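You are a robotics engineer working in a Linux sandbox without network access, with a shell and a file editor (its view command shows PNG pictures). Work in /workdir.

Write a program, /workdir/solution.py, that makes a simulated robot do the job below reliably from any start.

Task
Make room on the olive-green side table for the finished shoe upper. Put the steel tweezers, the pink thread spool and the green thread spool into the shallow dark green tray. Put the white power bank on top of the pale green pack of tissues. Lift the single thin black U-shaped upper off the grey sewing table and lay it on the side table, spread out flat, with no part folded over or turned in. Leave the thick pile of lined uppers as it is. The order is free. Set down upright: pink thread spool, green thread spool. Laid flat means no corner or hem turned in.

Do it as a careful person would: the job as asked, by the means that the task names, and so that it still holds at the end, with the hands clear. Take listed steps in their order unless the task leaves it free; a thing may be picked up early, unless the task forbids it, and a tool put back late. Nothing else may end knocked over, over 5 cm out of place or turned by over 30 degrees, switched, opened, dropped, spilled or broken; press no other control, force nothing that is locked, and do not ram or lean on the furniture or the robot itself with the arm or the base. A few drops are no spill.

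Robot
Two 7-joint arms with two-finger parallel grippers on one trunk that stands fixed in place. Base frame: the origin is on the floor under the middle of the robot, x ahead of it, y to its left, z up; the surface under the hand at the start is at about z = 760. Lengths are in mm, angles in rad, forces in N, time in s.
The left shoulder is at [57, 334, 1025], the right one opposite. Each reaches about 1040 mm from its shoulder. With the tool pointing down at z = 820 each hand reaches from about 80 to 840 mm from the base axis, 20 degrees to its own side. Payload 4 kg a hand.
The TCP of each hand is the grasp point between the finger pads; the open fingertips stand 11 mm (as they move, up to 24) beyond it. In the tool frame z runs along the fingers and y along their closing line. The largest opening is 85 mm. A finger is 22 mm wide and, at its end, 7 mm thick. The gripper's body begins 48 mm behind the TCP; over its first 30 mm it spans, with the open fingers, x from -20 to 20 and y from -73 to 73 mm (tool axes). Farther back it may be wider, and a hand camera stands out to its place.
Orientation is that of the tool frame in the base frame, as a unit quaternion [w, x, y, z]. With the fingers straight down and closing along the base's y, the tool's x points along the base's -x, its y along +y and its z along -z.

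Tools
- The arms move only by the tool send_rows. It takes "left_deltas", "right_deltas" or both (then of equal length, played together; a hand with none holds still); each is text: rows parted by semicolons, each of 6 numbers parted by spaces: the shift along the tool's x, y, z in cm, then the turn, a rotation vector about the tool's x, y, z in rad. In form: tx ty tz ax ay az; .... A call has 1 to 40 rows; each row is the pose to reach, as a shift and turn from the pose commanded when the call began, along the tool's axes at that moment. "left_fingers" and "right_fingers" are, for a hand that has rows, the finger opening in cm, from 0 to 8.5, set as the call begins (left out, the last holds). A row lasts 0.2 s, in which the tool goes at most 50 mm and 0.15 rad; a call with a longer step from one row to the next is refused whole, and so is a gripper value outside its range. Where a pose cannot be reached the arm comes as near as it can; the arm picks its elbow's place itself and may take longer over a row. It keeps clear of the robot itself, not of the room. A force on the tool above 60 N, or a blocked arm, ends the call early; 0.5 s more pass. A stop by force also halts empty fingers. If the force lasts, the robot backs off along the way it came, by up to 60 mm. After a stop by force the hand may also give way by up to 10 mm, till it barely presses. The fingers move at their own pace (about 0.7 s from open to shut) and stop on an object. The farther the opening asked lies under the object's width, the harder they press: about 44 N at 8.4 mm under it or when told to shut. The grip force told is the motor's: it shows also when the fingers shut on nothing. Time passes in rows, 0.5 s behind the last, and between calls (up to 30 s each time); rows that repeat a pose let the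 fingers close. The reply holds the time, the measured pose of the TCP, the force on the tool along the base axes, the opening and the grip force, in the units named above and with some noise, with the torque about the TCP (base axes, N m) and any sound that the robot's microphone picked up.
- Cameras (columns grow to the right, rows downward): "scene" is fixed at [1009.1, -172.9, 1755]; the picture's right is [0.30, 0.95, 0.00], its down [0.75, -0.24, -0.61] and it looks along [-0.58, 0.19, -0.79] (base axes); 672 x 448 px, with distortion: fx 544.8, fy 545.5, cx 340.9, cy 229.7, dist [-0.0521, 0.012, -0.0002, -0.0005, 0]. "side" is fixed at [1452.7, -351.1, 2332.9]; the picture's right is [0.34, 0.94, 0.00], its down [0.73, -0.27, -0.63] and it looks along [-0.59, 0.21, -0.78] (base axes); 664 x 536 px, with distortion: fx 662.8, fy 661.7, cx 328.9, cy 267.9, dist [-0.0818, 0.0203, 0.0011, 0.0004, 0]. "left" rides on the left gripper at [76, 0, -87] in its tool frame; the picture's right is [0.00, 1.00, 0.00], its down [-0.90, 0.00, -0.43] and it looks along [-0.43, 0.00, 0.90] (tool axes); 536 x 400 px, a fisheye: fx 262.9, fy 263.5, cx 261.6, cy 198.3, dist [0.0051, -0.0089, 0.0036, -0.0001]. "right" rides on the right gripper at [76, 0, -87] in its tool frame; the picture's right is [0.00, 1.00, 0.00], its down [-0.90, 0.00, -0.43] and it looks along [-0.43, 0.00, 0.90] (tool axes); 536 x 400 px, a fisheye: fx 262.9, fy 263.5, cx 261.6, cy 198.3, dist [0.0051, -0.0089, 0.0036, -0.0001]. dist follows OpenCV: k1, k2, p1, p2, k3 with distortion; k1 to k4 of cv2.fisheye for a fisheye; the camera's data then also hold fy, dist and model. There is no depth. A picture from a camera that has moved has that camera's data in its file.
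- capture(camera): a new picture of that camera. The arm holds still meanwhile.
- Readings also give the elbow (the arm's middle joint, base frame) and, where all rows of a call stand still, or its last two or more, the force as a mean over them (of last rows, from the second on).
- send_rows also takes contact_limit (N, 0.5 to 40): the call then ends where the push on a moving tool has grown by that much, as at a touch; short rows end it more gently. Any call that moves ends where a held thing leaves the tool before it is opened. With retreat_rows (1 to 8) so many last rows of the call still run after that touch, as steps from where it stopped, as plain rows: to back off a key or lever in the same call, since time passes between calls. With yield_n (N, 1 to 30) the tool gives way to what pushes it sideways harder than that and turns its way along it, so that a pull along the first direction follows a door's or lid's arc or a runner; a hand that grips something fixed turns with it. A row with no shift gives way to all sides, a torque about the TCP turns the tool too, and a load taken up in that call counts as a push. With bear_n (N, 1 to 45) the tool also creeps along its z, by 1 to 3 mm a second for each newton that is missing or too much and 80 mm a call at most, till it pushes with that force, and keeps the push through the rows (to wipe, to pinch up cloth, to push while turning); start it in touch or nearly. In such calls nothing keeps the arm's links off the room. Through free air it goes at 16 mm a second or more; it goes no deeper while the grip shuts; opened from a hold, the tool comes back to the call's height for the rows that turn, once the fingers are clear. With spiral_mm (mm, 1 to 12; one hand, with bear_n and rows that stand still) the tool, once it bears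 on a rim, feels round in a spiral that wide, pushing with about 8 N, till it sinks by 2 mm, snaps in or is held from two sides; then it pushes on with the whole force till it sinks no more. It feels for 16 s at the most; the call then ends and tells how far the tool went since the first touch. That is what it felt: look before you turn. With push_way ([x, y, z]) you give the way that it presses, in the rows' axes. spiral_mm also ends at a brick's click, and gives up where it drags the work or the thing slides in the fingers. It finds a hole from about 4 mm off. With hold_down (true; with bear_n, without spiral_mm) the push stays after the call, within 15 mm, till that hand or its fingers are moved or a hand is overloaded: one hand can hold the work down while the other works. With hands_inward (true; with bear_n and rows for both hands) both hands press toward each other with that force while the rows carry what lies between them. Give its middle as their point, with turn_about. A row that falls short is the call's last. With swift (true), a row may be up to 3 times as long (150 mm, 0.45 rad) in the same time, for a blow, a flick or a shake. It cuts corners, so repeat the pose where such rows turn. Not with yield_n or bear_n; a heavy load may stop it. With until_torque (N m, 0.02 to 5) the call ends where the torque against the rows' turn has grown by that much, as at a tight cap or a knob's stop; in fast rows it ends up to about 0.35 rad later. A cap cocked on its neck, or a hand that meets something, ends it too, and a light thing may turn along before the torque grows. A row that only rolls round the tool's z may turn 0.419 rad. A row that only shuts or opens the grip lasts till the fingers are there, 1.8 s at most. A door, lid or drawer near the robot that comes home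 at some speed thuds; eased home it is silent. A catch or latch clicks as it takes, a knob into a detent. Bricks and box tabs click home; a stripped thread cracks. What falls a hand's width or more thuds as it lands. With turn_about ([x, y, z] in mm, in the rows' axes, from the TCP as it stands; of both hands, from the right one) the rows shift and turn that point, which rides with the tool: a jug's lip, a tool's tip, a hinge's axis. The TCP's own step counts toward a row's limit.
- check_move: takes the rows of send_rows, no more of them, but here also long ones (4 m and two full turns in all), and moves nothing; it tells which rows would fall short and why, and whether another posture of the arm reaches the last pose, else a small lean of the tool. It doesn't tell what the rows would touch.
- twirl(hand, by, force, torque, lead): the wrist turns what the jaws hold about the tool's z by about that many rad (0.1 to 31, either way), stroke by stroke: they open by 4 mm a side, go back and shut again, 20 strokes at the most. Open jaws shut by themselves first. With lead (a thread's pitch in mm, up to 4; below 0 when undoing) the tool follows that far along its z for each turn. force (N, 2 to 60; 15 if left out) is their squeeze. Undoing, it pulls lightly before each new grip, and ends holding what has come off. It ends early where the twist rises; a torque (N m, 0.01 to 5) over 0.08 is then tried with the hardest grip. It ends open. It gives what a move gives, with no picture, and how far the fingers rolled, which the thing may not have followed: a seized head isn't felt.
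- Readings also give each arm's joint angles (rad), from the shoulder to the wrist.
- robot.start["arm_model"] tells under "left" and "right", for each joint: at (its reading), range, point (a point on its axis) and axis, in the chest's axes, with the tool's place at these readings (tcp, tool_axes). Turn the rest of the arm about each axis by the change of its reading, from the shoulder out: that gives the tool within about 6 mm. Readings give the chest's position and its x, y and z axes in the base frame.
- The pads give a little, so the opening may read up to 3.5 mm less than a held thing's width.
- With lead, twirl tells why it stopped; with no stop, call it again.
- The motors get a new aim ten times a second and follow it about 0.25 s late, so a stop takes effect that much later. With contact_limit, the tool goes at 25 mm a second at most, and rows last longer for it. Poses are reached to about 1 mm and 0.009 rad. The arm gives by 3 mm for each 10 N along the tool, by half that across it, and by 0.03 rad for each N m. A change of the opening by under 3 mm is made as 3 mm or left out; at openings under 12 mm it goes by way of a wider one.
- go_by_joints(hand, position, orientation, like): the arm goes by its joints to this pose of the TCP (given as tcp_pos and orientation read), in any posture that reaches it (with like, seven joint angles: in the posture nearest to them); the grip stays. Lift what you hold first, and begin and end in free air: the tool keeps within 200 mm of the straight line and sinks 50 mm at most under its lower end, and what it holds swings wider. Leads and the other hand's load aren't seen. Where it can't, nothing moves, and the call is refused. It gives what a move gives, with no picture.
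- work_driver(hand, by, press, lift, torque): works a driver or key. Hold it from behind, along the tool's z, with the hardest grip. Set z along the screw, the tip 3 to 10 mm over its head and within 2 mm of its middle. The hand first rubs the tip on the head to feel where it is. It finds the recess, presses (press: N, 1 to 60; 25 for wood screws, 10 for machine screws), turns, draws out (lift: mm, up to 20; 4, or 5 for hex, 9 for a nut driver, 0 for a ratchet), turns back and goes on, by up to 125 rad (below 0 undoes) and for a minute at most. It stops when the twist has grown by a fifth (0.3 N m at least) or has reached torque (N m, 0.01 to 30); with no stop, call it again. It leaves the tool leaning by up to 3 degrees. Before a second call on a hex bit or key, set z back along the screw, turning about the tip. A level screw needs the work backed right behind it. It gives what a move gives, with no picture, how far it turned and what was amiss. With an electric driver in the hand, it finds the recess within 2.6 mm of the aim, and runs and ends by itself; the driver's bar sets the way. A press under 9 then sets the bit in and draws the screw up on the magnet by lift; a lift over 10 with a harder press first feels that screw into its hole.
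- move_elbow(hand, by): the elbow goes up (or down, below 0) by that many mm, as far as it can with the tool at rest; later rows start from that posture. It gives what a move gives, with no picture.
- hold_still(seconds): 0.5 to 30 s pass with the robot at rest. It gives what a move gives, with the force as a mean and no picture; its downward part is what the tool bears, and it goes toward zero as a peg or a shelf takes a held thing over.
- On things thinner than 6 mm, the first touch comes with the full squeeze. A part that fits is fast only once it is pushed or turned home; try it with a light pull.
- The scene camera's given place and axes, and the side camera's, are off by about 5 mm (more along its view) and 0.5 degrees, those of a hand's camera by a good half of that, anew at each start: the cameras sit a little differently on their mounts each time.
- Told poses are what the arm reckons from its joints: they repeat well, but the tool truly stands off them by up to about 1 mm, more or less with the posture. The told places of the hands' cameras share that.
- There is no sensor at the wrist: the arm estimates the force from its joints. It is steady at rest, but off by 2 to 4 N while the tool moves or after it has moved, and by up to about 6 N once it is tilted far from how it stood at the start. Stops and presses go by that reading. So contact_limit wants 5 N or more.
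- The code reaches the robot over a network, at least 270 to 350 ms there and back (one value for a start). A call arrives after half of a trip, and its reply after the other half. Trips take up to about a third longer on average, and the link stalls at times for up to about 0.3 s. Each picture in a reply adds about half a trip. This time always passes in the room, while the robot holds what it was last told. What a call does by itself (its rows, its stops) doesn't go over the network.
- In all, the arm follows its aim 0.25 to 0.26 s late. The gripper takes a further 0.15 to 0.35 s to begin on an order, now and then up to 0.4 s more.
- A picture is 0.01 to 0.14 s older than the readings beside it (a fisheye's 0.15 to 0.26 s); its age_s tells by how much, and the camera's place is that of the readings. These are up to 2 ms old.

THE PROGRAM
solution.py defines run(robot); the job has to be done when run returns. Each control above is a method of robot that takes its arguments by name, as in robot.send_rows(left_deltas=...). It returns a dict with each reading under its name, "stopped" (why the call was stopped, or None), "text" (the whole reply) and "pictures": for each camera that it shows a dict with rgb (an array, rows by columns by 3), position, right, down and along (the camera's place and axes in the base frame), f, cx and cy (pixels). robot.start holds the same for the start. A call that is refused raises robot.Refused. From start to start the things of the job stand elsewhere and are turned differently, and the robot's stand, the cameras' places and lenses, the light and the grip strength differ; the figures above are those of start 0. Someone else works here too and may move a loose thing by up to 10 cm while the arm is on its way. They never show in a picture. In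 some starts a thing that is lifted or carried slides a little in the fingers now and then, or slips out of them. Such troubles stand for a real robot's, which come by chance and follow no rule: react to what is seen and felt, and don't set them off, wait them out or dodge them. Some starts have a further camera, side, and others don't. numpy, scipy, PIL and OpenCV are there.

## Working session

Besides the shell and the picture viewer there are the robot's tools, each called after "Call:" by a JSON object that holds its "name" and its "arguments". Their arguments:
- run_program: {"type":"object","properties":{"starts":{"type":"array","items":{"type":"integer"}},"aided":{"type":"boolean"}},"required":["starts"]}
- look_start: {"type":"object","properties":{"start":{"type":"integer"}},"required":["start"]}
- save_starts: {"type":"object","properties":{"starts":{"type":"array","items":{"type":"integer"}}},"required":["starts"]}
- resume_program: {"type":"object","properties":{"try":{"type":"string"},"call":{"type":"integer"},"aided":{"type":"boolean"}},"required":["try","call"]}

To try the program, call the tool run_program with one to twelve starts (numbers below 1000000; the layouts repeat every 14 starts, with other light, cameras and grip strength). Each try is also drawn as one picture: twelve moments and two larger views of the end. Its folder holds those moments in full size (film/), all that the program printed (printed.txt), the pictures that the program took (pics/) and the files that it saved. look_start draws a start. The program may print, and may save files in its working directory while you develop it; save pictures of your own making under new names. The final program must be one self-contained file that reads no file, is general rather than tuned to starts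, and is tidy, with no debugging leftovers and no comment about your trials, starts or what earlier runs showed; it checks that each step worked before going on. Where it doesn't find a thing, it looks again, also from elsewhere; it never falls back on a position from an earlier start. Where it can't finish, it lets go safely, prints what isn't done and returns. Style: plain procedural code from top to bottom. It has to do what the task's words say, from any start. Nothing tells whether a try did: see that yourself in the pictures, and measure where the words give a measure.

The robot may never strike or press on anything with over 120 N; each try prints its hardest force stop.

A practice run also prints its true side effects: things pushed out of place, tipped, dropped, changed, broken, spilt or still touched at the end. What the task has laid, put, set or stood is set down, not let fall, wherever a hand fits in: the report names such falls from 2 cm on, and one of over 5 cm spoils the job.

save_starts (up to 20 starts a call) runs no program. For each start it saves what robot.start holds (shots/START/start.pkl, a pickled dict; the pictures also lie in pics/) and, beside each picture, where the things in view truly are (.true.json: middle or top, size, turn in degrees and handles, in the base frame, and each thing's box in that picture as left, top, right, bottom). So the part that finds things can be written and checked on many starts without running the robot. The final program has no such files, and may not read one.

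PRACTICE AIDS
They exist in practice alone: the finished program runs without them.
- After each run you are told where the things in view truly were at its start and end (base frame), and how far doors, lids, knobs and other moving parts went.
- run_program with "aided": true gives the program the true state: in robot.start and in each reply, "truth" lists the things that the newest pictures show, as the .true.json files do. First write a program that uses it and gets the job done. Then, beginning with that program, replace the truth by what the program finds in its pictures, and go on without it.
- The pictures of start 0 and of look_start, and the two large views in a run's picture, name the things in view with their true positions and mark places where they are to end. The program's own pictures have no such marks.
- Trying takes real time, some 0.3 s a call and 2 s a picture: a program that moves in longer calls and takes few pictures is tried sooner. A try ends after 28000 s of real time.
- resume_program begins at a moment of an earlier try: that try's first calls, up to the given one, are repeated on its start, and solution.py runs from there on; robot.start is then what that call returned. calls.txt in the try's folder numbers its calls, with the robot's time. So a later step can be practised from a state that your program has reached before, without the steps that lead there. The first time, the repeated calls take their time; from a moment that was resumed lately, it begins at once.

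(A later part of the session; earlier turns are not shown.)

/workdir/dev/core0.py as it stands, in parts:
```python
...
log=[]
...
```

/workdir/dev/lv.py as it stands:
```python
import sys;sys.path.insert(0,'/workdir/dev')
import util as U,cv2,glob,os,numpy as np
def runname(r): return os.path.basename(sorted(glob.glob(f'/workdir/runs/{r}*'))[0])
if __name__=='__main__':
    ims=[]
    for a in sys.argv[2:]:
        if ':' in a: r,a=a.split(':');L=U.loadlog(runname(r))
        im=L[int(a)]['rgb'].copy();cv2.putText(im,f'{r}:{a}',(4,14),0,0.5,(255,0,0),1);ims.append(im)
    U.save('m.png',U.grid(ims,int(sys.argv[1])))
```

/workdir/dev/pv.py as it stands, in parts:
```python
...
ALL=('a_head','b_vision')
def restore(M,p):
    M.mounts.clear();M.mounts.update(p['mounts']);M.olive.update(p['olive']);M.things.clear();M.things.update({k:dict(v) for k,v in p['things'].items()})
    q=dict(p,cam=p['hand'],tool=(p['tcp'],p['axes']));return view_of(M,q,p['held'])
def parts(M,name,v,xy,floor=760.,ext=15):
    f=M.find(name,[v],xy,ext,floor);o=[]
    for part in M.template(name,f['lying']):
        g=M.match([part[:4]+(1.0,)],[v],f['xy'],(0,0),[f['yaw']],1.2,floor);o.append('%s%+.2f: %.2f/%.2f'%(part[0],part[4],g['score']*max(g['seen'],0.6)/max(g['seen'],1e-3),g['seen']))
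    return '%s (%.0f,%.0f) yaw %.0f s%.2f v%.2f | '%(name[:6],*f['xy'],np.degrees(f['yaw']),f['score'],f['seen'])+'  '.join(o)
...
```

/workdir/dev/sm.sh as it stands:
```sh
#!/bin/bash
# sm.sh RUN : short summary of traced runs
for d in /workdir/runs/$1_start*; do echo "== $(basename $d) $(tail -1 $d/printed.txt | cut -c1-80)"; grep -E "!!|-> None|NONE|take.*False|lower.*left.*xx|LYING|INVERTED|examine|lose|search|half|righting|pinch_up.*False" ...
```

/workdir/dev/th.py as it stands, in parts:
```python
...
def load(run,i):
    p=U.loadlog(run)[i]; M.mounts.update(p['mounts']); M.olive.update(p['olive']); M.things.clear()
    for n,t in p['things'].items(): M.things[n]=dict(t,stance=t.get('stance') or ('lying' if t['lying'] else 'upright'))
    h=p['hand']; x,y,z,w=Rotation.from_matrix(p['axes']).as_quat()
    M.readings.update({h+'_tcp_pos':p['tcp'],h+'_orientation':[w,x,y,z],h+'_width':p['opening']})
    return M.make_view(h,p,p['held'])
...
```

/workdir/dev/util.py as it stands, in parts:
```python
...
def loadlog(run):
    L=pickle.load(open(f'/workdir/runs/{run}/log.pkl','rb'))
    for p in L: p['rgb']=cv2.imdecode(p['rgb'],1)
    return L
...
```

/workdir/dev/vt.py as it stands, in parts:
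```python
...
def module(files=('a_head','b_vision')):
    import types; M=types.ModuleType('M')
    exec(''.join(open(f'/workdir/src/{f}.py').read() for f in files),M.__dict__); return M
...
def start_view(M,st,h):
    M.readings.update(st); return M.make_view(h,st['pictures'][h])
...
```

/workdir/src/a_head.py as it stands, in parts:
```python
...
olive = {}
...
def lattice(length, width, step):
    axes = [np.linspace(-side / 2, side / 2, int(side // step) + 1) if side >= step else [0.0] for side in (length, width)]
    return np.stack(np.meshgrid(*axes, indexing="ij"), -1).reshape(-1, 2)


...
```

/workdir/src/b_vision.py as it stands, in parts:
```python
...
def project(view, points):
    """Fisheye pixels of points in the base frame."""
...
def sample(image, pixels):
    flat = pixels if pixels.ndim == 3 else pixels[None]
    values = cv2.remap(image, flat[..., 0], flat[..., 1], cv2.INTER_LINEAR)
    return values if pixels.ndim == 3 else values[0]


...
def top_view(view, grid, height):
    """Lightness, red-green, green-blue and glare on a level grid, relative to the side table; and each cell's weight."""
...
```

Call:
{"name": "run_program", "arguments": {"starts": [1,4,61,65,66,68,69], "aided": true}}

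```text
start 1: the program ran to its end; ended at 263 s after 100 calls; force stops 0; side effects: none; picture: runs/017_start1/film.png
truly, at the start (base frame, mm): tweezers middle [407.0, 301.0, 764.0], turned -120.0 degrees; bobbin tray middle [323.0, -171.0, 765.0], turned -47.0 degrees; thread spool middle [252.0, 352.0, 781.0], turned 52.0 degrees; thread spool middle [624.0, 166.0, 781.0], turned -172.0 degrees; power bank middle [452.0, 145.0, 770.0], turned -118.0 degrees; pack of tissues middle [325.0, -517.0, 772.0], turned 92.0 degrees; shoe upper middle [574.0, -166.0, 762.0], its own corners [[463.0, -103.0, 762.0], [459.0, -258.0, 762.0], [727.0, -266.0, 762.0], [631.0, 7.0, 762.0]], 100% lying open; side table top [470.0, 350.0, 760.0], turned -90.0 degrees
truly, at the end (base frame, mm): tweezers middle [308.0, -187.0, 768.0], turned 135.0 degrees; bobbin tray middle [323.0, -171.0, 765.0], turned -47.0 degrees; thread spool middle [312.0, -134.0, 785.0], turned -16.0 degrees; thread spool middle [361.0, -184.0, 785.0], turned 146.0 degrees; power bank middle [324.0, -516.0, 794.0], turned -88.0 degrees; pack of tissues middle [325.0, -517.0, 772.0], turned 92.0 degrees; shoe upper middle [474.0, 349.0, 762.0], its own corners [[374.0, 270.0, 762.0], [511.0, 208.0, 762.0], [628.0, 450.0, 762.0], [333.0, 466.0, 762.0]], 100% lying open; side table top [470.0, 350.0, 760.0], turned -90.0 degrees; foot pressure screw middle [448.0, -637.0, 1019.0], turned to 135.0 degrees (shut 0.0, open 270.0); pre-tension nut middle [363.0, -675.0, 980.0], turned to 135.0 degrees (shut 0.0, open 270.0); foot lifter middle [489.0, -620.0, 862.0], turned to -0.0 degrees (shut 0.0, open 80.0); winder spindle middle [450.0, -825.0, 996.0], turned to 0.0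 degrees (shut 0.0, open 360.0); winder latch middle [433.0, -862.0, 1003.0], turned to 0.0 degrees (shut 0.0, open 48.0); presser foot middle [439.0, -638.0, 784.0], slid to -0.0 (shut 0.0, open 13.0); slide plate middle [430.0, -598.0, 760.0], slid to -0.0 (shut 0.0, open 45.0)
truly, parts that move: foot pressure screw turns from 0 (shut) to 270 (open) degrees: 135 at the start, 135 to 135 on the way, 135 at the end; foot lifter turns from 0 (shut) to 80 (open) degrees: -0 at the start, -0 to -0 on the way, -0 at the end; pre-tension nut turns from 0 (shut) to 270 (open) degrees: 135 at the start, 135 to 135 on the way, 135 at the end; winder spindle turns from 0 (shut) to 360 (open) degrees: 0 at the start, 0 to 0 on the way, 0 at the end; presser foot slides from 0 (shut) to 13 (open) mm: -0 at the start, -0 to -0 on the way, -0 at the end; slide plate slides from 0 (shut) to 45 (open) mm: -0 at the start, -0 to -0 on the way, -0 at the end; tension nut turns from 0 (shut) to 270 (open) degrees: 135 at the start, 135 to 135 on the way, 135 at the end; needle bar slides from 0 (shut) to 31 (open) mm: 0 at the start, 0 to 0 on the way, 0 at the end
All done.

start 4: the program ran to its end; ended at 261 s after 100 calls; force stops 0; side effects: none; picture: runs/017_start4/film.png
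truly, at the start (base frame, mm): tweezers middle [438.0, 439.0, 764.0], turned -91.0 degrees; bobbin tray middle [383.0, -306.0, 765.0], turned -128.0 degrees; thread spool middle [517.0, 184.0, 781.0], turned -69.0 degrees; thread spool middle [493.0, 343.0, 781.0], turned -178.0 degrees; power bank middle [432.0, 171.0, 770.0], turned -91.0 degrees; pack of tissues middle [486.0, -508.0, 772.0], turned -75.0 degrees; shoe upper middle [674.0, -166.0, 762.0], its own corners [[563.0, -103.0, 762.0], [559.0, -258.0, 762.0], [827.0, -266.0, 762.0], [731.0, 7.0, 762.0]], 100% lying open; side table top [570.0, 350.0, 760.0], turned -90.0 degrees
truly, at the end (base frame, mm): tweezers middle [364.0, -295.0, 768.0], turned -127.0 degrees; bobbin tray middle [383.0, -306.0, 765.0], turned -128.0 degrees; thread spool middle [418.0, -290.0, 785.0], turned -66.0 degrees; thread spool middle [377.0, -344.0, 785.0], turned 116.0 degrees; power bank middle [486.0, -512.0, 794.0], turned -72.0 degrees; pack of tissues middle [486.0, -508.0, 772.0], turned -75.0 degrees; shoe upper middle [569.0, 350.0, 762.0], its own corners [[470.0, 269.0, 762.0], [605.0, 210.0, 762.0], [723.0, 451.0, 762.0], [425.0, 464.0, 762.0]], 100% lying open; side table top [570.0, 350.0, 760.0], turned -90.0 degrees; foot pressure screw middle [548.0, -637.0, 1019.0], turned to 135.0 degrees (shut 0.0, open 270.0); take-up lever middle [491.0, -647.0, 969.0], turned to 0.0 degrees (shut 0.0, open 45.0); pre-tension nut middle [463.0, -675.0, 980.0], turned to 135.0 degrees (shut 0.0, open 270.0); tension nut middle [471.0, -674.0, 877.0], turned to 135.0 degrees (shut 0.0, open 270.0); foot lifter middle [589.0, -620.0, 862.0], turned to -0.0 degrees (shut 0.0, open 80.0); winder spindle middle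 [550.0, -825.0, 996.0], turned to 0.0 degrees (shut 0.0, open 360.0); winder latch middle [533.0, -862.0, 1003.0], turned to 0.0 degrees (shut 0.0, open 48.0); presser foot middle [539.0, -638.0, 784.0], slid to -0.0 (shut 0.0, open 13.0)
truly, parts that move: foot pressure screw turns from 0 (shut) to 270 (open) degrees: 135 at the start, 135 to 135 on the way, 135 at the end; pre-tension nut turns from 0 (shut) to 270 (open) degrees: 135 at the start, 135 to 135 on the way, 135 at the end; take-up lever turns from 0 (shut) to 45 (open) degrees: 0 at the start, 0 to 0 on the way, 0 at the end; slide plate slides from 0 (shut) to 45 (open) mm: -0 at the start, -0 to -0 on the way, -0 at the end; foot lifter turns from 0 (shut) to 80 (open) degrees: -0 at the start, -0 to -0 on the way, -0 at the end; presser foot slides from 0 (shut) to 13 (open) mm: -0 at the start, -0 to -0 on the way, -0 at the end; needle bar slides from 0 (shut) to 31 (open) mm: 0 at the start, 0 to 0 on the way, 0 at the end; tension nut turns from 0 (shut) to 270 (open) degrees: 135 at the start, 135 to 135 on the way, 135 at the end
All done.

start 61: the program ran to its end; ended at 333 s after 134 calls; force stops 0; side effects: none; picture: runs/017_start61/film.png
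truly, at the start (base frame, mm): tweezers middle [388.0, 203.0, 764.0], turned 151.0 degrees; bobbin tray middle [472.0, -247.0, 765.0], turned 3.0 degrees; thread spool middle [624.0, 181.0, 781.0], turned 37.0 degrees; thread spool middle [766.0, 329.0, 781.0], turned -122.0 degrees; power bank middle [407.0, 436.0, 770.0], turned -119.0 degrees; pack of tissues middle [497.0, -418.0, 772.0], turned -95.0 degrees; shoe upper middle [674.0, -67.0, 762.0], its own corners [[563.0, -3.0, 762.0], [559.0, -158.0, 762.0], [827.0, -166.0, 762.0], [731.0, 107.0, 762.0]], 100% lying open; side table top [570.0, 450.0, 760.0], turned -90.0 degrees
truly, at the end (base frame, mm): tweezers middle [472.0, -223.0, 768.0], turned -179.0 degrees; bobbin tray middle [472.0, -245.0, 765.0], turned 2.0 degrees; thread spool middle [508.0, -263.0, 785.0], turned 29.0 degrees; thread spool middle [439.0, -264.0, 785.0], turned 168.0 degrees; power bank middle [495.0, -418.0, 794.0], turned -92.0 degrees; pack of tissues middle [497.0, -418.0, 772.0], turned -95.0 degrees; shoe upper middle [575.0, 449.0, 762.0], its own corners [[474.0, 370.0, 762.0], [611.0, 308.0, 762.0], [728.0, 550.0, 762.0], [433.0, 566.0, 762.0]], 100% lying open; side table top [570.0, 450.0, 760.0], turned -90.0 degrees; pre-tension nut middle [463.0, -575.0, 980.0], turned to 135.0 degrees (shut 0.0, open 270.0); foot pressure screw middle [548.0, -537.0, 1019.0], turned to 135.0 degrees (shut 0.0, open 270.0); tension nut middle [470.0, -574.0, 877.0], turned to 135.0 degrees (shut 0.0, open 270.0); winder spindle middle [550.0, -725.0, 996.0], turned to 0.0 degrees (shut 0.0, open 360.0); winder latch middle [533.0, -762.0, 1003.0], turned to 0.0 degrees (shut 0.0, open 48.0); foot lifter middle [589.0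, -520.0, 862.0], turned to -0.0 degrees (shut 0.0, open 80.0); stitch length dial middle [459.0, -762.0, 892.0], turned to 90.0 degrees (shut 0.0, open 180.0); seam key middle [556.0, -825.0, 1025.0], slid to -0.0 (shut 0.0, open 3.0)
truly, parts that move: foot pressure screw turns from 0 (shut) to 270 (open) degrees: 135 at the start, 135 to 135 on the way, 135 at the end; pre-tension nut turns from 0 (shut) to 270 (open) degrees: 135 at the start, 135 to 135 on the way, 135 at the end; foot lifter turns from 0 (shut) to 80 (open) degrees: -0 at the start, -0 to -0 on the way, -0 at the end; slide plate slides from 0 (shut) to 45 (open) mm: -0 at the start, -0 to 0.1 on the way, 0.1 at the end; presser foot slides from 0 (shut) to 13 (open) mm: -0 at the start, -0 to -0 on the way, -0 at the end; take-up lever turns from 0 (shut) to 45 (open) degrees: 0 at the start, 0 to 0 on the way, 0 at the end; tension nut turns from 0 (shut) to 270 (open) degrees: 135 at the start, 135 to 135 on the way, 135 at the end; needle bar slides from 0 (shut) to 31 (open) mm: 0 at the start, 0 to 0 on the way, 0 at the end
All done.

start 65: the program ran to its end; ended at 288 s after 111 calls; force stops 0; side effects: none; picture: runs/017_start65/film.png
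truly, at the start (base frame, mm): tweezers middle [282.0, 77.0, 764.0], turned 132.0 degrees; bobbin tray middle [336.0, -360.0, 765.0], turned -87.0 degrees; thread spool middle [402.0, 379.0, 781.0], turned -174.0 degrees; thread spool middle [538.0, 70.0, 781.0], turned 5.0 degrees; power bank middle [334.0, 221.0, 770.0], turned -139.0 degrees; pack of tissues middle [411.0, -526.0, 772.0], turned -90.0 degrees; shoe upper middle [574.0, -166.0, 762.0], its own corners [[463.0, -103.0, 762.0], [459.0, -258.0, 762.0], [727.0, -266.0, 762.0], [631.0, 7.0, 762.0]], 100% lying open; side table top [470.0, 350.0, 760.0], turned -90.0 degrees
truly, at the end (base frame, mm): tweezers middle [315.0, -361.0, 768.0], turned 92.0 degrees; bobbin tray middle [336.0, -360.0, 765.0], turned -87.0 degrees; thread spool middle [353.0, -324.0, 785.0], turned 103.0 degrees; thread spool middle [358.0, -394.0, 785.0], turned -18.0 degrees; power bank middle [414.0, -519.0, 794.0], turned -87.0 degrees; pack of tissues middle [411.0, -526.0, 772.0], turned -90.0 degrees; shoe upper middle [474.0, 346.0, 762.0], its own corners [[372.0, 270.0, 762.0], [508.0, 204.0, 762.0], [629.0, 444.0, 762.0], [336.0, 467.0, 762.0]], 100% lying open; side table top [470.0, 350.0, 760.0], turned -90.0 degrees; foot pressure screw middle [448.0, -637.0, 1019.0], turned to 135.0 degrees (shut 0.0, open 270.0); pre-tension nut middle [363.0, -675.0, 980.0], turned to 135.0 degrees (shut 0.0, open 270.0); foot lifter middle [489.0, -620.0, 862.0], turned to -0.0 degrees (shut 0.0, open 80.0); winder spindle middle [450.0, -825.0, 996.0], turned to 0.0 degrees (shut 0.0, open 360.0); winder latch middle [433.0, -862.0, 1003.0], turned to 0.0 degrees (shut 0.0, open 48.0); presser foot middle [439.0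, -638.0, 784.0], slid to -0.0 (shut 0.0, open 13.0); slide plate middle [430.0, -598.0, 760.0], slid to -0.0 (shut 0.0, open 45.0); stitch length dial middle [359.0, -862.0, 892.0], turned to 90.0 degrees (shut 0.0, open 180.0)
truly, parts that move: foot pressure screw turns from 0 (shut) to 270 (open) degrees: 135 at the start, 135 to 135 on the way, 135 at the end; foot lifter turns from 0 (shut) to 80 (open) degrees: -0 at the start, -0 to -0 on the way, -0 at the end; slide plate slides from 0 (shut) to 45 (open) mm: 0 at the start, 0 to 0 on the way, -0 at the end; presser foot slides from 0 (shut) to 13 (open) mm: -0 at the start, -0 to -0 on the way, -0 at the end; needle bar slides from 0 (shut) to 31 (open) mm: 0 at the start, 0 to 0 on the way, 0 at the end; winder spindle turns from 0 (shut) to 360 (open) degrees: 0 at the start, 0 to 0 on the way, 0 at the end; winder latch turns from 0 (shut) to 48 (open) degrees: 0 at the start, 0 to 0 on the way, 0 at the end; pre-tension nut turns from 0 (shut) to 270 (open) degrees: 135 at the start, 135 to 135 on the way, 135 at the end
All done.

start 66: the program ran to its end; ended at 423 s after 174 calls; force stops 0; side effects: none; picture: runs/017_start66/film.png
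truly, at the start (base frame, mm): tweezers middle [404.0, 316.0, 764.0], turned 103.0 degrees; bobbin tray middle [321.0, -87.0, 765.0], turned -100.0 degrees; thread spool middle [529.0, 502.0, 781.0], turned -74.0 degrees; thread spool middle [616.0, 476.0, 781.0], turned -157.0 degrees; power bank middle [371.0, 450.0, 770.0], turned 135.0 degrees; pack of tissues middle [372.0, -312.0, 772.0], turned -177.0 degrees; shoe upper middle [624.0, -117.0, 762.0], its own corners [[513.0, -53.0, 762.0], [509.0, -208.0, 762.0], [777.0, -216.0, 762.0], [681.0, 57.0, 762.0]], 100% lying open; side table top [520.0, 400.0, 760.0], turned -90.0 degrees
truly, at the end (base frame, mm): tweezers middle [299.0, -82.0, 768.0], turned 80.0 degrees; bobbin tray middle [321.0, -87.0, 765.0], turned -100.0 degrees; thread spool middle [346.0, -57.0, 785.0], turned -72.0 degrees; thread spool middle [331.0, -127.0, 785.0], turned -137.0 degrees; power bank middle [372.0, -313.0, 794.0], turned 2.0 degrees; pack of tissues middle [372.0, -312.0, 772.0], turned -177.0 degrees; shoe upper middle [528.0, 398.0, 762.0], its own corners [[427.0, 320.0, 762.0], [566.0, 257.0, 762.0], [680.0, 500.0, 762.0], [388.0, 517.0, 762.0]], 100% lying open; side table top [520.0, 400.0, 760.0], turned -90.0 degrees; foot pressure screw middle [498.0, -587.0, 1019.0], turned to 135.0 degrees (shut 0.0, open 270.0); pre-tension nut middle [413.0, -625.0, 980.0], turned to 135.0 degrees (shut 0.0, open 270.0); winder spindle middle [500.0, -775.0, 996.0], turned to 0.0 degrees (shut 0.0, open 360.0); foot lifter middle [539.0, -570.0, 862.0], turned to -0.0 degrees (shut 0.0, open 80.0); winder latch middle [483.0, -812.0, 1003.0], turned to 0.0 degrees (shut 0.0, open 48.0); presser foot middle [489.0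, -588.0, 784.0], slid to -0.0 (shut 0.0, open 13.0); stitch length dial middle [409.0, -812.0, 892.0], turned to 90.0 degrees (shut 0.0, open 180.0); slide plate middle [480.0, -548.0, 760.0], slid to -0.0 (shut 0.0, open 45.0)
truly, parts that move: foot pressure screw turns from 0 (shut) to 270 (open) degrees: 135 at the start, 135 to 135 on the way, 135 at the end; foot lifter turns from 0 (shut) to 80 (open) degrees: -0 at the start, -0 to -0 on the way, -0 at the end; take-up lever turns from 0 (shut) to 45 (open) degrees: 0 at the start, 0 to 0 on the way, 0 at the end; pre-tension nut turns from 0 (shut) to 270 (open) degrees: 135 at the start, 135 to 135 on the way, 135 at the end; winder spindle turns from 0 (shut) to 360 (open) degrees: 0 at the start, 0 to 0 on the way, 0 at the end; winder latch turns from 0 (shut) to 48 (open) degrees: 0 at the start, 0 to 0 on the way, 0 at the end; presser foot slides from 0 (shut) to 13 (open) mm: -0 at the start, -0 to -0 on the way, -0 at the end; slide plate slides from 0 (shut) to 45 (open) mm: -0 at the start, -0 to -0 on the way, -0 at the end
Not done: power bank

start 68: the program ran to its end; ended at 302 s after 115 calls; force stops 0; side effects: none; picture: runs/017_start68/film.png
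truly, at the start (base frame, mm): tweezers middle [318.0, 72.0, 764.0], turned -72.0 degrees; bobbin tray middle [375.0, -299.0, 765.0], turned -15.0 degrees; thread spool middle [623.0, 316.0, 781.0], turned 83.0 degrees; thread spool middle [561.0, 343.0, 781.0], turned -2.0 degrees; power bank middle [332.0, 314.0, 770.0], turned -26.0 degrees; pack of tissues middle [396.0, -437.0, 772.0], turned -88.0 degrees; shoe upper middle [624.0, -116.0, 762.0], its own corners [[513.0, -53.0, 762.0], [509.0, -208.0, 762.0], [777.0, -216.0, 762.0], [681.0, 57.0, 762.0]], 100% lying open; side table top [520.0, 400.0, 760.0], turned -90.0 degrees
truly, at the end (base frame, mm): tweezers middle [371.0, -325.0, 768.0], turned 165.0 degrees; bobbin tray middle [374.0, -301.0, 765.0], turned -15.0 degrees; thread spool middle [348.0, -277.0, 785.0], turned 18.0 degrees; thread spool middle [413.0, -294.0, 785.0], turned 0.0 degrees; power bank middle [395.0, -438.0, 794.0], turned -88.0 degrees; pack of tissues middle [396.0, -437.0, 772.0], turned -88.0 degrees; shoe upper middle [527.0, 401.0, 762.0], its own corners [[427.0, 323.0, 762.0], [562.0, 260.0, 762.0], [682.0, 500.0, 762.0], [386.0, 519.0, 762.0]], 100% lying open; side table top [520.0, 400.0, 760.0], turned -90.0 degrees; foot pressure screw middle [498.0, -587.0, 1019.0], turned to 135.0 degrees (shut 0.0, open 270.0); pre-tension nut middle [413.0, -625.0, 980.0], turned to 135.0 degrees (shut 0.0, open 270.0); winder spindle middle [500.0, -775.0, 996.0], turned to 0.0 degrees (shut 0.0, open 360.0); foot lifter middle [539.0, -570.0, 862.0], turned to -0.0 degrees (shut 0.0, open 80.0); winder latch middle [483.0, -812.0, 1003.0], turned to 0.0 degrees (shut 0.0, open 48.0); presser foot middle [489.0, -588.0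, 784.0], slid to -0.0 (shut 0.0, open 13.0); stitch length dial middle [409.0, -812.0, 892.0], turned to 90.0 degrees (shut 0.0, open 180.0); slide plate middle [480.0, -548.0, 760.0], slid to -0.0 (shut 0.0, open 45.0)
truly, parts that move: foot pressure screw turns from 0 (shut) to 270 (open) degrees: 135 at the start, 135 to 135 on the way, 135 at the end; pre-tension nut turns from 0 (shut) to 270 (open) degrees: 135 at the start, 135 to 135 on the way, 135 at the end; foot lifter turns from 0 (shut) to 80 (open) degrees: -0 at the start, -0 to -0 on the way, -0 at the end; needle bar slides from 0 (shut) to 31 (open) mm: 0 at the start, 0 to 0 on the way, 0 at the end; take-up lever turns from 0 (shut) to 45 (open) degrees: 0 at the start, 0 to 0 on the way, 0 at the end; slide plate slides from 0 (shut) to 45 (open) mm: -0 at the start, -0 to -0 on the way, -0 at the end; presser foot slides from 0 (shut) to 13 (open) mm: -0 at the start, -0 to -0 on the way, -0 at the end; winder spindle turns from 0 (shut) to 360 (open) degrees: 0 at the start, 0 to 0 on the way, 0 at the end
All done.

start 69: the program ran to its end; ended at 270 s after 102 calls; force stops 0; side effects: none; picture: runs/017_start69/film.png
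truly, at the start (base frame, mm): tweezers middle [413.0, 196.0, 764.0], turned -69.0 degrees; bobbin tray middle [348.0, -214.0, 765.0], turned -159.0 degrees; thread spool middle [503.0, 490.0, 781.0], turned 24.0 degrees; thread spool middle [550.0, 414.0, 781.0], turned -150.0 degrees; power bank middle [300.0, 130.0, 770.0], turned -153.0 degrees; pack of tissues middle [374.0, -411.0, 772.0], turned -114.0 degrees; shoe upper middle [624.0, -116.0, 762.0], its own corners [[513.0, -53.0, 762.0], [509.0, -208.0, 762.0], [777.0, -216.0, 762.0], [681.0, 57.0, 762.0]], 100% lying open; side table top [520.0, 400.0, 760.0], turned -90.0 degrees
truly, at the end (base frame, mm): tweezers middle [340.0, -195.0, 768.0], turned -159.0 degrees; bobbin tray middle [348.0, -214.0, 765.0], turned -159.0 degrees; thread spool middle [388.0, -221.0, 785.0], turned -54.0 degrees; thread spool middle [325.0, -244.0, 785.0], turned -179.0 degrees; power bank middle [373.0, -411.0, 794.0], turned 66.0 degrees; pack of tissues middle [374.0, -411.0, 772.0], turned -114.0 degrees; shoe upper middle [529.0, 403.0, 762.0], its own corners [[427.0, 326.0, 762.0], [562.0, 263.0, 762.0], [684.0, 501.0, 762.0], [390.0, 523.0, 762.0]], 100% lying open; side table top [520.0, 400.0, 760.0], turned -90.0 degrees; foot pressure screw middle [498.0, -587.0, 1019.0], turned to 135.0 degrees (shut 0.0, open 270.0); pre-tension nut middle [413.0, -625.0, 980.0], turned to 135.0 degrees (shut 0.0, open 270.0); winder spindle middle [500.0, -775.0, 996.0], turned to 0.0 degrees (shut 0.0, open 360.0); foot lifter middle [539.0, -570.0, 862.0], turned to -0.0 degrees (shut 0.0, open 80.0); winder latch middle [483.0, -812.0, 1003.0], turned to 0.0 degrees (shut 0.0, open 48.0); presser foot middle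 [489.0, -588.0, 784.0], slid to -0.0 (shut 0.0, open 13.0); stitch length dial middle [409.0, -812.0, 892.0], turned to 90.0 degrees (shut 0.0, open 180.0); slide plate middle [480.0, -548.0, 760.0], slid to -0.0 (shut 0.0, open 45.0)
truly, parts that move: foot pressure screw turns from 0 (shut) to 270 (open) degrees: 135 at the start, 135 to 135 on the way, 135 at the end; foot lifter turns from 0 (shut) to 80 (open) degrees: -0 at the start, -0 to -0 on the way, -0 at the end; tension nut turns from 0 (shut) to 270 (open) degrees: 135 at the start, 135 to 135 on the way, 135 at the end; take-up lever turns from 0 (shut) to 45 (open) degrees: 0 at the start, 0 to 0 on the way, 0 at the end; pre-tension nut turns from 0 (shut) to 270 (open) degrees: 135 at the start, 135 to 135 on the way, 135 at the end; slide plate slides from 0 (shut) to 45 (open) mm: -0 at the start, -0 to -0 on the way, -0 at the end; presser foot slides from 0 (shut) to 13 (open) mm: -0 at the start, -0 to -0 on the way, -0 at the end; needle bar slides from 0 (shut) to 31 (open) mm: 0 at the start, 0 to 0 on the way, 0 at the end
All done.
```

```bash
cd /workdir; dev/sm.sh 017 150 12 | grep -v "gap [0-9] toe.*top 762"; grep -n "" runs/017_start66/out.txt | grep -i "power\|pack\|look" | cut -c1-150 | tail -42 | head -24
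```

```text
== 017_start1 All done.
 239.9 !! send left err 0 [469 250 817 -0.00 0.00] w 74.8 stopped in row 4 (left hand): the held thing left the tool; the commanded pose is now the me
 247.7 examine <shoe u 474,352 yaw 87 s0.99 v1.00> flat True gap 6 toe 0.99 true [474.0, 349.0, 762.0] open 1.0 top 766.0
== 017_start4 All done.
 246.9 examine <shoe u 570,353 yaw 87 s0.95 v1.00> flat True gap 8 toe 0.95 true [569.0, 350.0, 762.0] open 1.0 top 766.0
== 017_start61 All done.
  84.4 approach  power bank -> (59.9 left [409 434 782 -0.53 0.00] halfway_drop)
  96.5 !! send left err 142 [384 119 840 0.30 0.00] w 45.6 stopped in row 8 (left hand): the held thing left the tool; the commanded pose is now the m
  96.5 carry  left power bank [409 434 782 -0.53 0.00] halfway_drop -> None | z 840.1 w 45.6 F [-1.6, 0.1, -0.2]
 117.6 take  left green spool [767 329 799 -0.53 0.20] -> False | z 798.6 w 0.0 F [-1.4, 0.0, 0.9]
 123.3   spot NONE green spool None true [744.0, 398.0, 781.0]
 197.4 approach  power bank -> (21.8 left [400 322 782 -0.22 0.00] halfway_drop)
 209.7 !! send left err 57 [384 119 840 0.30 0.00] w 11.6 stopped in row 7 (left hand): the held thing left the tool; the commanded pose is now the me
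 209.7 carry  left power bank [400 322 782 -0.22 0.00] halfway_drop -> None | z 840.0 w 11.6 F [-2.0, -1.2, -0.8]
 252.7 !! send right err 6 [498 -419 890 -0.05 0.00] w 81.3 None [-0.445, 0.536, -0.358, 1.731, 0.209, 0.925, -0.031] | right joints allow a turn abou
 256.6 !! send right err 10 [400 -520 1130 0.00 0.00] w 85.2 None [-0.745, 0.18, -0.265, 1.381, 0.047, 1.571, 0.464] | right joints allow a turn about
 319.5 examine <shoe u 575,449 yaw 87 s0.99 v1.00> flat True gap 7 toe 0.99 true [575.0, 449.0, 762.0] open 1.0 top 766.0
== 017_start65 All done.
  89.9 take  left pink spool [404 378 799 0.13 0.20] -> False | z 798.4 w 0.0 F [-1.0, -0.6, 0.9]
 171.5 !! send right err 6 [416 -518 890 0.05 0.00] w 82.0 None [-0.92, 0.497, -0.6, 1.878, 0.337, 0.883, 0.215] | right joints allow a turn about the
 177.1 !! send right err 11 [283 79 890 -0.81 0.00] w 85.2 None [0.778, 0.585, -0.429, 1.674, 0.302, 0.963, -2.14] | right joints allow a turn about t
 273.8 examine <shoe u 473,347 yaw 85 s0.99 v1.00> flat True gap 5 toe 0.99 true [474.0, 346.0, 762.0] open 1.0 top 766.0
== 017_start66 Not done: power bank
 241.7 examine <shoe u 527,398 yaw 86 s0.99 v1.00> flat True gap 5 toe 0.99 true [528.0, 398.0, 762.0] open 1.0 top 766.0
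 248.0   spot NONE power bank <power  372,-313 yaw 92 hi s0.58 v1.00> true [372.0, -313.0, 794.0]
 259.6   spot NONE power bank <power  328,-75 yaw 86 s0.35 v1.00> true [372.0, -313.0, 794.0]
 266.8   spot NONE power bank None true [372.0, -313.0, 794.0]
 274.4   spot NONE power bank <power  339,-61 yaw 80 s0.30 v1.00> true [372.0, -313.0, 794.0]
 282.8   spot NONE power bank <power  339,-61 yaw 80 s0.30 v1.00> true [372.0, -313.0, 794.0]
 282.8 search  (power bank) -> None
 293.3   spot NONE power bank <power  328,-75 yaw 86 s0.34 v1.00> true [372.0, -313.0, 794.0]
 300.0   spot NONE power bank None true [372.0, -313.0, 794.0]
 306.0   spot NONE power bank <power  339,-62 yaw 80 s0.30 v1.00> true [372.0, -313.0, 794.0]
 313.8   spot NONE power bank <power  339,-62 yaw 80 s0.30 v1.00> true [372.0, -313.0, 794.0]
== 017_start68 All done.
  22.2   spot  <green  564,333 yaw 0 INVERTED s0.95 v1.00> err +2 -10
 182.9 !! send right err 419 [386 -291 840 0.25 -0.00] w 7.3 stopped in row 8 (right hand): the held thing left the tool; the commanded pose is now th
 182.9 carry  right power bank [334 316 782 1.14 0.00] final_drop -> None | z 839.4 w 7.3 F [0.1, -0.6, 0.9]
 286.7 examine <shoe u 527,402 yaw 87 s0.98 v1.00> flat True gap 8 toe 0.98 true [527.0, 401.0, 762.0] open 1.0 top 766.0
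== 017_start69 All done.
  54.9 !! send right err 4 [412 196 779 1.93 0.00] w 36.5 None [0.81, 1.063, -0.408, 1.045, 0.398, 1.105, 0.728] | right joints allow a turn about the
 255.3 examine <shoe u 530,407 yaw 86 s0.96 v1.00> flat True gap 8 toe 0.96 true [529.0, 403.0, 762.0] open 1.0 top 767.0
104: 313.8 look#39 right [440 -330 1000 0.30 -0.00]
105: 313.8   spot NONE power bank <power  339,-62 yaw 80 s0.30 v1.00> true [372.0, -313.0, 794.0]
106: 313.8 search  (power bank) -> None
107: 323.4 look#40 left [458 389 1030 0.13 0.20]
109: 330.0 look#41 right [334 -315 910 0.06 0.20]
110: 330.0   spot  <pack o 372,-313 yaw 92 s0.92 v1.00> err -0 -1
111: 333.4 look#42 right [294 -114 910 0.75 0.20]
116: 338.7 look#43 left [430 370 1090 -0.00 -0.00]
117: 338.7 look#44 right [430 -240 1090 0.00 0.00]
118: 342.1 look#45 left [600 370 1090 0.00 0.20]
119: 342.1 look#46 right [600 -200 1090 0.00 0.20]
120: 342.1   spot NONE power bank <power  328,-74 yaw 84 s0.33 v1.00> true [372.0, -313.0, 794.0]
121: 349.9 look#47 left [560 560 1000 0.40 0.00]
122: 349.9 look#48 right [480 -0.15 1000 0.60 -0.00]
123: 349.9   spot NONE power bank <power  335,-64 yaw 111 s0.26 v0.95> true [372.0, -313.0, 794.0]
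124: 357.3 look#49 left [340 520 1000 1.20 -0.00]
125: 357.3 look#50 right [360 -41 1000 1.40 0.00]
126: 357.3   spot NONE power bank <power  338,-61 yaw 80 s0.27 v1.00> true [372.0, -313.0, 794.0]
127: 366.6 look#51 left [620 221 980 -0.20 0.20]
128: 366.6 look#52 right [440 -330 1000 0.30 -0.00]
129: 366.6   spot NONE power bank <power  338,-61 yaw 80 s0.27 v1.00> true [372.0, -313.0, 794.0]
130: 366.6 search  (power bank) -> None
131: 374.1 look#53 left [430 370 1090 0.00 0.00]
132: 374.1 look#54 right [430 -240 1090 0.00 0.00]
```

```bash
cd /workdir/dev; grep -h "power .* hi" ../runs/017_start*/out.txt ../runs/015_start*/out.txt | grep -o " s0\.[0-9]*" | tr -d '\n'; echo; grep -B2 "power .* hi" ../runs/017_start66/out.txt | cut -c1-120 | head; cat pv.py | head -30; python lv.py 3 017_start66:16 17 20
```

```text
 s0.83 s0.79 s0.76 s0.93 s0.82 s0.99 s0.90 s0.77 s0.79 s0.81 s0.83 s0.82 s0.93 s0.75 s0.95 s0.94 s0.87 s0.83 s0.79 s0.80 s0.85 s0.88 s0.87 s0.99 s0.92 s0.80 s0.77 s0.82 s0.80 s0.79 s0.73 s0.99 s0.91 s0.82 s0.88 s0.58 s0.82 s0.82 s0.78 s0.90 s0.86 s0.98 s0.94 s0.90 s0.72 s0.82 s0.79 s0.78 s0.75 s0.86 s0.87 s0.96 s0.92 s0.83 s0.78 s0.83 s0.79 s0.79 s0.79 s0.81 s0.94 s0.82 s0.94 s0.90 s0.79 s0.71 s0.80 s0.81 s0.80 s0.79 s0.81 s0.97 s0.71 s0.95 s0.95 s0.79 s0.80 s0.80 s0.80 s0.86 s0.83 s0.98 s0.96 s0.83 s0.80
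 175.4 lower  left 807.8 773.8 -> True | z 811.1 w 61.9 F [-0.2, -3.7, -2.9]
 180.8 look#15 left [372 -314 890 -1.53 0.20]
 180.8   spot  <power  372,-314 yaw 92 hi s0.88 v0.95> err -0 -1
--
 248.0 look#18 right [333 -314 910 0.07 0.20]
 248.0   spot  <pack o 373,-313 yaw 92 s0.87 v1.00> err +1 -1
 248.0   spot NONE power bank <power  372,-313 yaw 92 hi s0.58 v1.00> true [372.0, -313.0, 794.0]
from vt import *
from lv import runname
ALL=('a_head','b_vision')
def restore(M,p):
    M.mounts.clear();M.mounts.update(p['mounts']);M.olive.update(p['olive']);M.things.clear();M.things.update({k:dict(v) for k,v in p['things'].items()})
    q=dict(p,cam=p['hand'],tool=(p['tcp'],p['axes']));return view_of(M,q,p['held'])
def parts(M,name,v,xy,floor=760.,ext=15):
    f=M.find(name,[v],xy,ext,floor);o=[]
    for part in M.template(name,f['lying']):
        g=M.match([part[:4]+(1.0,)],[v],f['xy'],(0,0),[f['yaw']],1.2,floor);o.append('%s%+.2f: %.2f/%.2f'%(part[0],part[4],g['score']*max(g['seen'],0.6)/max(g['seen'],1e-3),g['seen']))
    return '%s (%.0f,%.0f) yaw %.0f s%.2f v%.2f | '%(name[:6],*f['xy'],np.degrees(f['yaw']),f['score'],f['seen'])+'  '.join(o)
if __name__=='__main__':
    M=module(ALL);L=U.loadlog(runname('008'))
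    for k,n,xy,fl in [(4,'tweezers',(340,95),760),(14,'tweezers',(340,95),760),(9,'tweezers',(340,95),760),(15,'pack of tissues',(370,-450),760),(16,'pack of tissues',(370,-450),760),(18,'pack of tissues',(370,-450),760),(19,'pack of tissues',(370,-450),760),(19,'power bank',(371,-450),784),(21,'power bank',(371,-450),784),(14,'power bank',(274,141),760)]:
        v=restore(M,L[k]);print(k,parts(M,n,v,np.array(xy,float),fl))
    np.set_printoptions(precision=2)
    for k,xy,z in [(19,(371,-450),804),(19,(445,-480),784),(19,(440,-350),760),(14,(274,141),780),(14,(380,180),760),(15,(445,-420),784),(15,(440,-350),760),(21,(371,-450),804),(21,(440,-350),760),(21,(450,100),760)]:
        v=restore(M,L[k]);g=np.array(xy,float)+M.lattice(8,8,4).reshape(3,3,2);print(k,xy,M.top_view(v,g,z)[0].mean((0,1)))
    print(np.exp(M.olive['right'])-8)
```

View /workdir/dev/m.png

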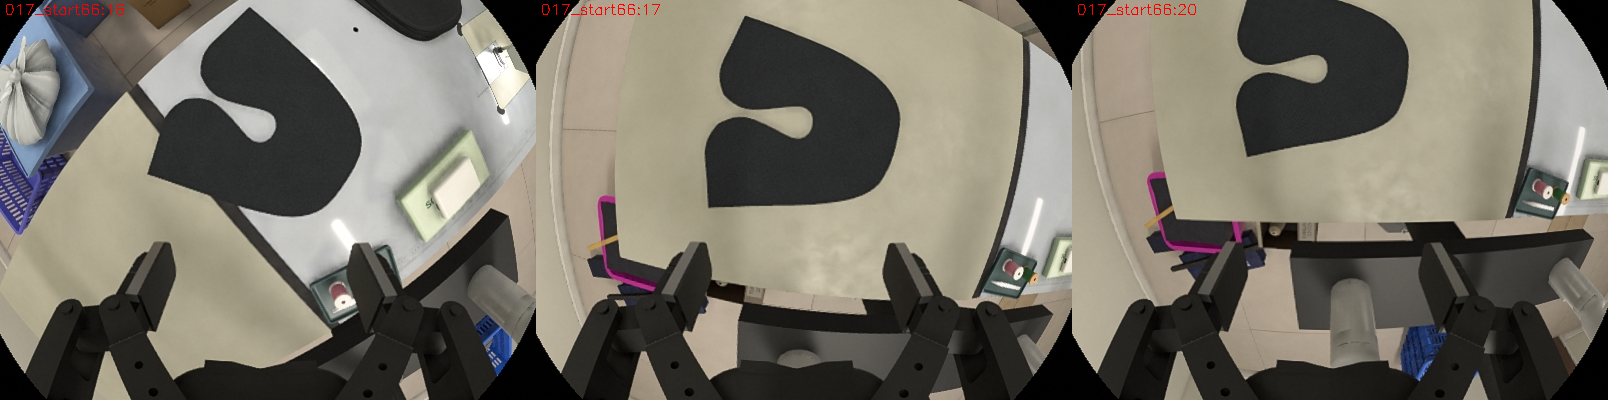

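```bash
cd /workdir/dev; sed -i "s/M.template(name,f\['lying'\])/M.template(name,f['stance'])/" pv.py; cat > t1.py <<'E'
from pv import *
M=module(ALL);L=U.loadlog('017_start66')
np.set_printoptions(precision=2)
for k in (15,18,41):
    v=restore(M,L[k]);print(k,parts(M,'power bank',v,np.array((372.,-313)),784.))
    for xy,z in [((372,-313),804),((372,-313+75),784),((440,-200),760)]:
        g=np.array(xy,float)+M.lattice(8,8,4).reshape(3,3,2);print('   ',xy,M.top_view(v,g,z)[0].mean((0,1)))
print({h:np.exp(o)-8 for h,o in M.olive.items()})
E
python t1.py; python lv.py 2 017_start66:15 18
```

```text
15 power  (372,-314) yaw 92 s0.88 v0.95 | edge+0.45: 0.77/1.00  white+0.35: 1.00/1.00  white-0.20: -1.00/0.76
    (372, -313) [ 0.3  -0.01 -0.06  0.9 ]
    (372, -238) [ 0.2  -0.06  0.02  0.82]
    (440, -200) [ 0.19 -0.04 -0.13  0.77]
18 power  (372,-313) yaw 92 s0.58 v1.00 | edge+0.45: 0.62/1.00  white+0.35: 0.56/1.00  white-0.20: -0.58/1.00
    (372, -313) [ 0.27 -0.01 -0.12  1.  ]
    (372, -238) [ 0.2  -0.06  0.    0.99]
    (440, -200) [ 0.14 -0.04 -0.13  0.89]
41 power  (373,-313) yaw 93 s0.79 v1.00 | edge+0.45: 0.63/1.00  white+0.35: 1.00/1.00  white-0.20: -0.78/1.00
    (372, -313) [ 0.25 -0.01 -0.09  1.  ]
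    (372, -238) [ 0.14 -0.06  0.01  0.93]
    (440, -200) [ 0.08 -0.04 -0.13  0.84]
{'left': array([173., 166., 143.], dtype=float32), 'right': array([203., 201., 177.], dtype=float32)}
```

View /workdir/dev/m.png

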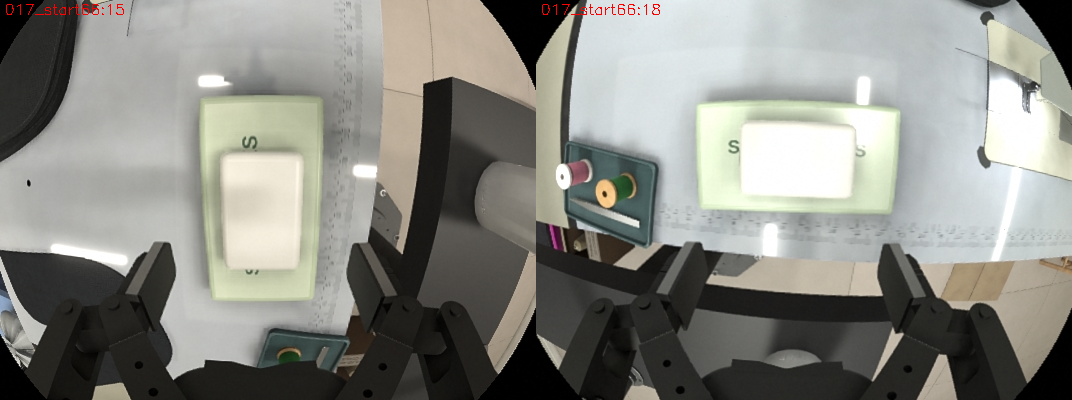

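```bash
cd /workdir/dev; cat > t2.py <<'E'
from vt import *
import glob
M=module();o=[]
for s in range(60):
    st=U.load(s)
    for h in M.HANDS:
        v=start_view(M,st,h);P=np.c_[M.lattice(300,160,10)+(560,210),np.full(31*17,760.)]
        c=M.sample(v['rgb'],M.project(v,P))[M.sample(v['clear'],M.project(v,P))>0.9]
        if len(c)>30:o.append((np.median(c[:,1]),s,h))
o.sort();print(len(o),o[:3],o[-10:],np.median([x[0] for x in o]))
for d in sorted(glob.glob('/workdir/runs/01[57]*')):
    L=pickle.load(open(d+'/log.pkl','rb')) if (pickle:=__import__('pickle')) else 0
    print(d[-7:],[int(np.exp(x[1])-8) for x in L[-1]['olive'].values()],end='; ')
E
python t2.py
```

```text
120 [(np.float64(112.0), 1, 'right'), (np.float64(122.0), 51, 'right'), (np.float64(126.0), 6, 'right')] [(np.float64(195.0), 13, 'right'), (np.float64(195.5), 57, 'right'), (np.float64(197.5), 13, 'left'), (np.float64(199.0), 48, 'left'), (np.float64(204.0), 8, 'left'), (np.float64(205.0), 45, 'right'), (np.float64(206.0), 12, 'left'), (np.float64(209.0), 11, 'right'), (np.float64(220.5), 58, 'left'), (np.float64(239.0), 4, 'left')] 162.0
_start1 [165, 124]; _start4 [234, 165]; _start8 [193, 173]; _start1 [169, 115]; _start4 [217, 165]; start61 [155, 151]; start65 [192, 154]; start66 [165, 201]; start68 [179, 152]; start69 [184, 191]; 
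```

```bash
cd /workdir/dev; grep "look#.* left" ../runs/017_start4/out.txt | cut -c1-70 | tr '\n' ';'; python lv.py 3 015_start4:2 12 14 017_start4:0 12 14
```

```text
  17.5 look#0 left [430 370 1090 -0.00 -0.00];  21.0 look#2 left [600 370 1090 0.00 0.20]; 114.3 look#10 left [494 342 890 0.02 0.20]; 131.7 look#11 left [378 -342 857 -1.13 0.20]; 144.6 look#12 left [378 -346 890 -1.13 0.20]; 151.1 look#13 left [441 444 890 -1.58 0.00]; 171.8 look#14 left [365 -295 843 -2.20 -0.00]; 185.4 look#15 left [364 -296 890 -2.22 -0.00]; 191.3 look#16 left [582 -88 1030 -0.68 0.35]; 246.9 look#17 left [499 348 1030 0.03 0.20];
```

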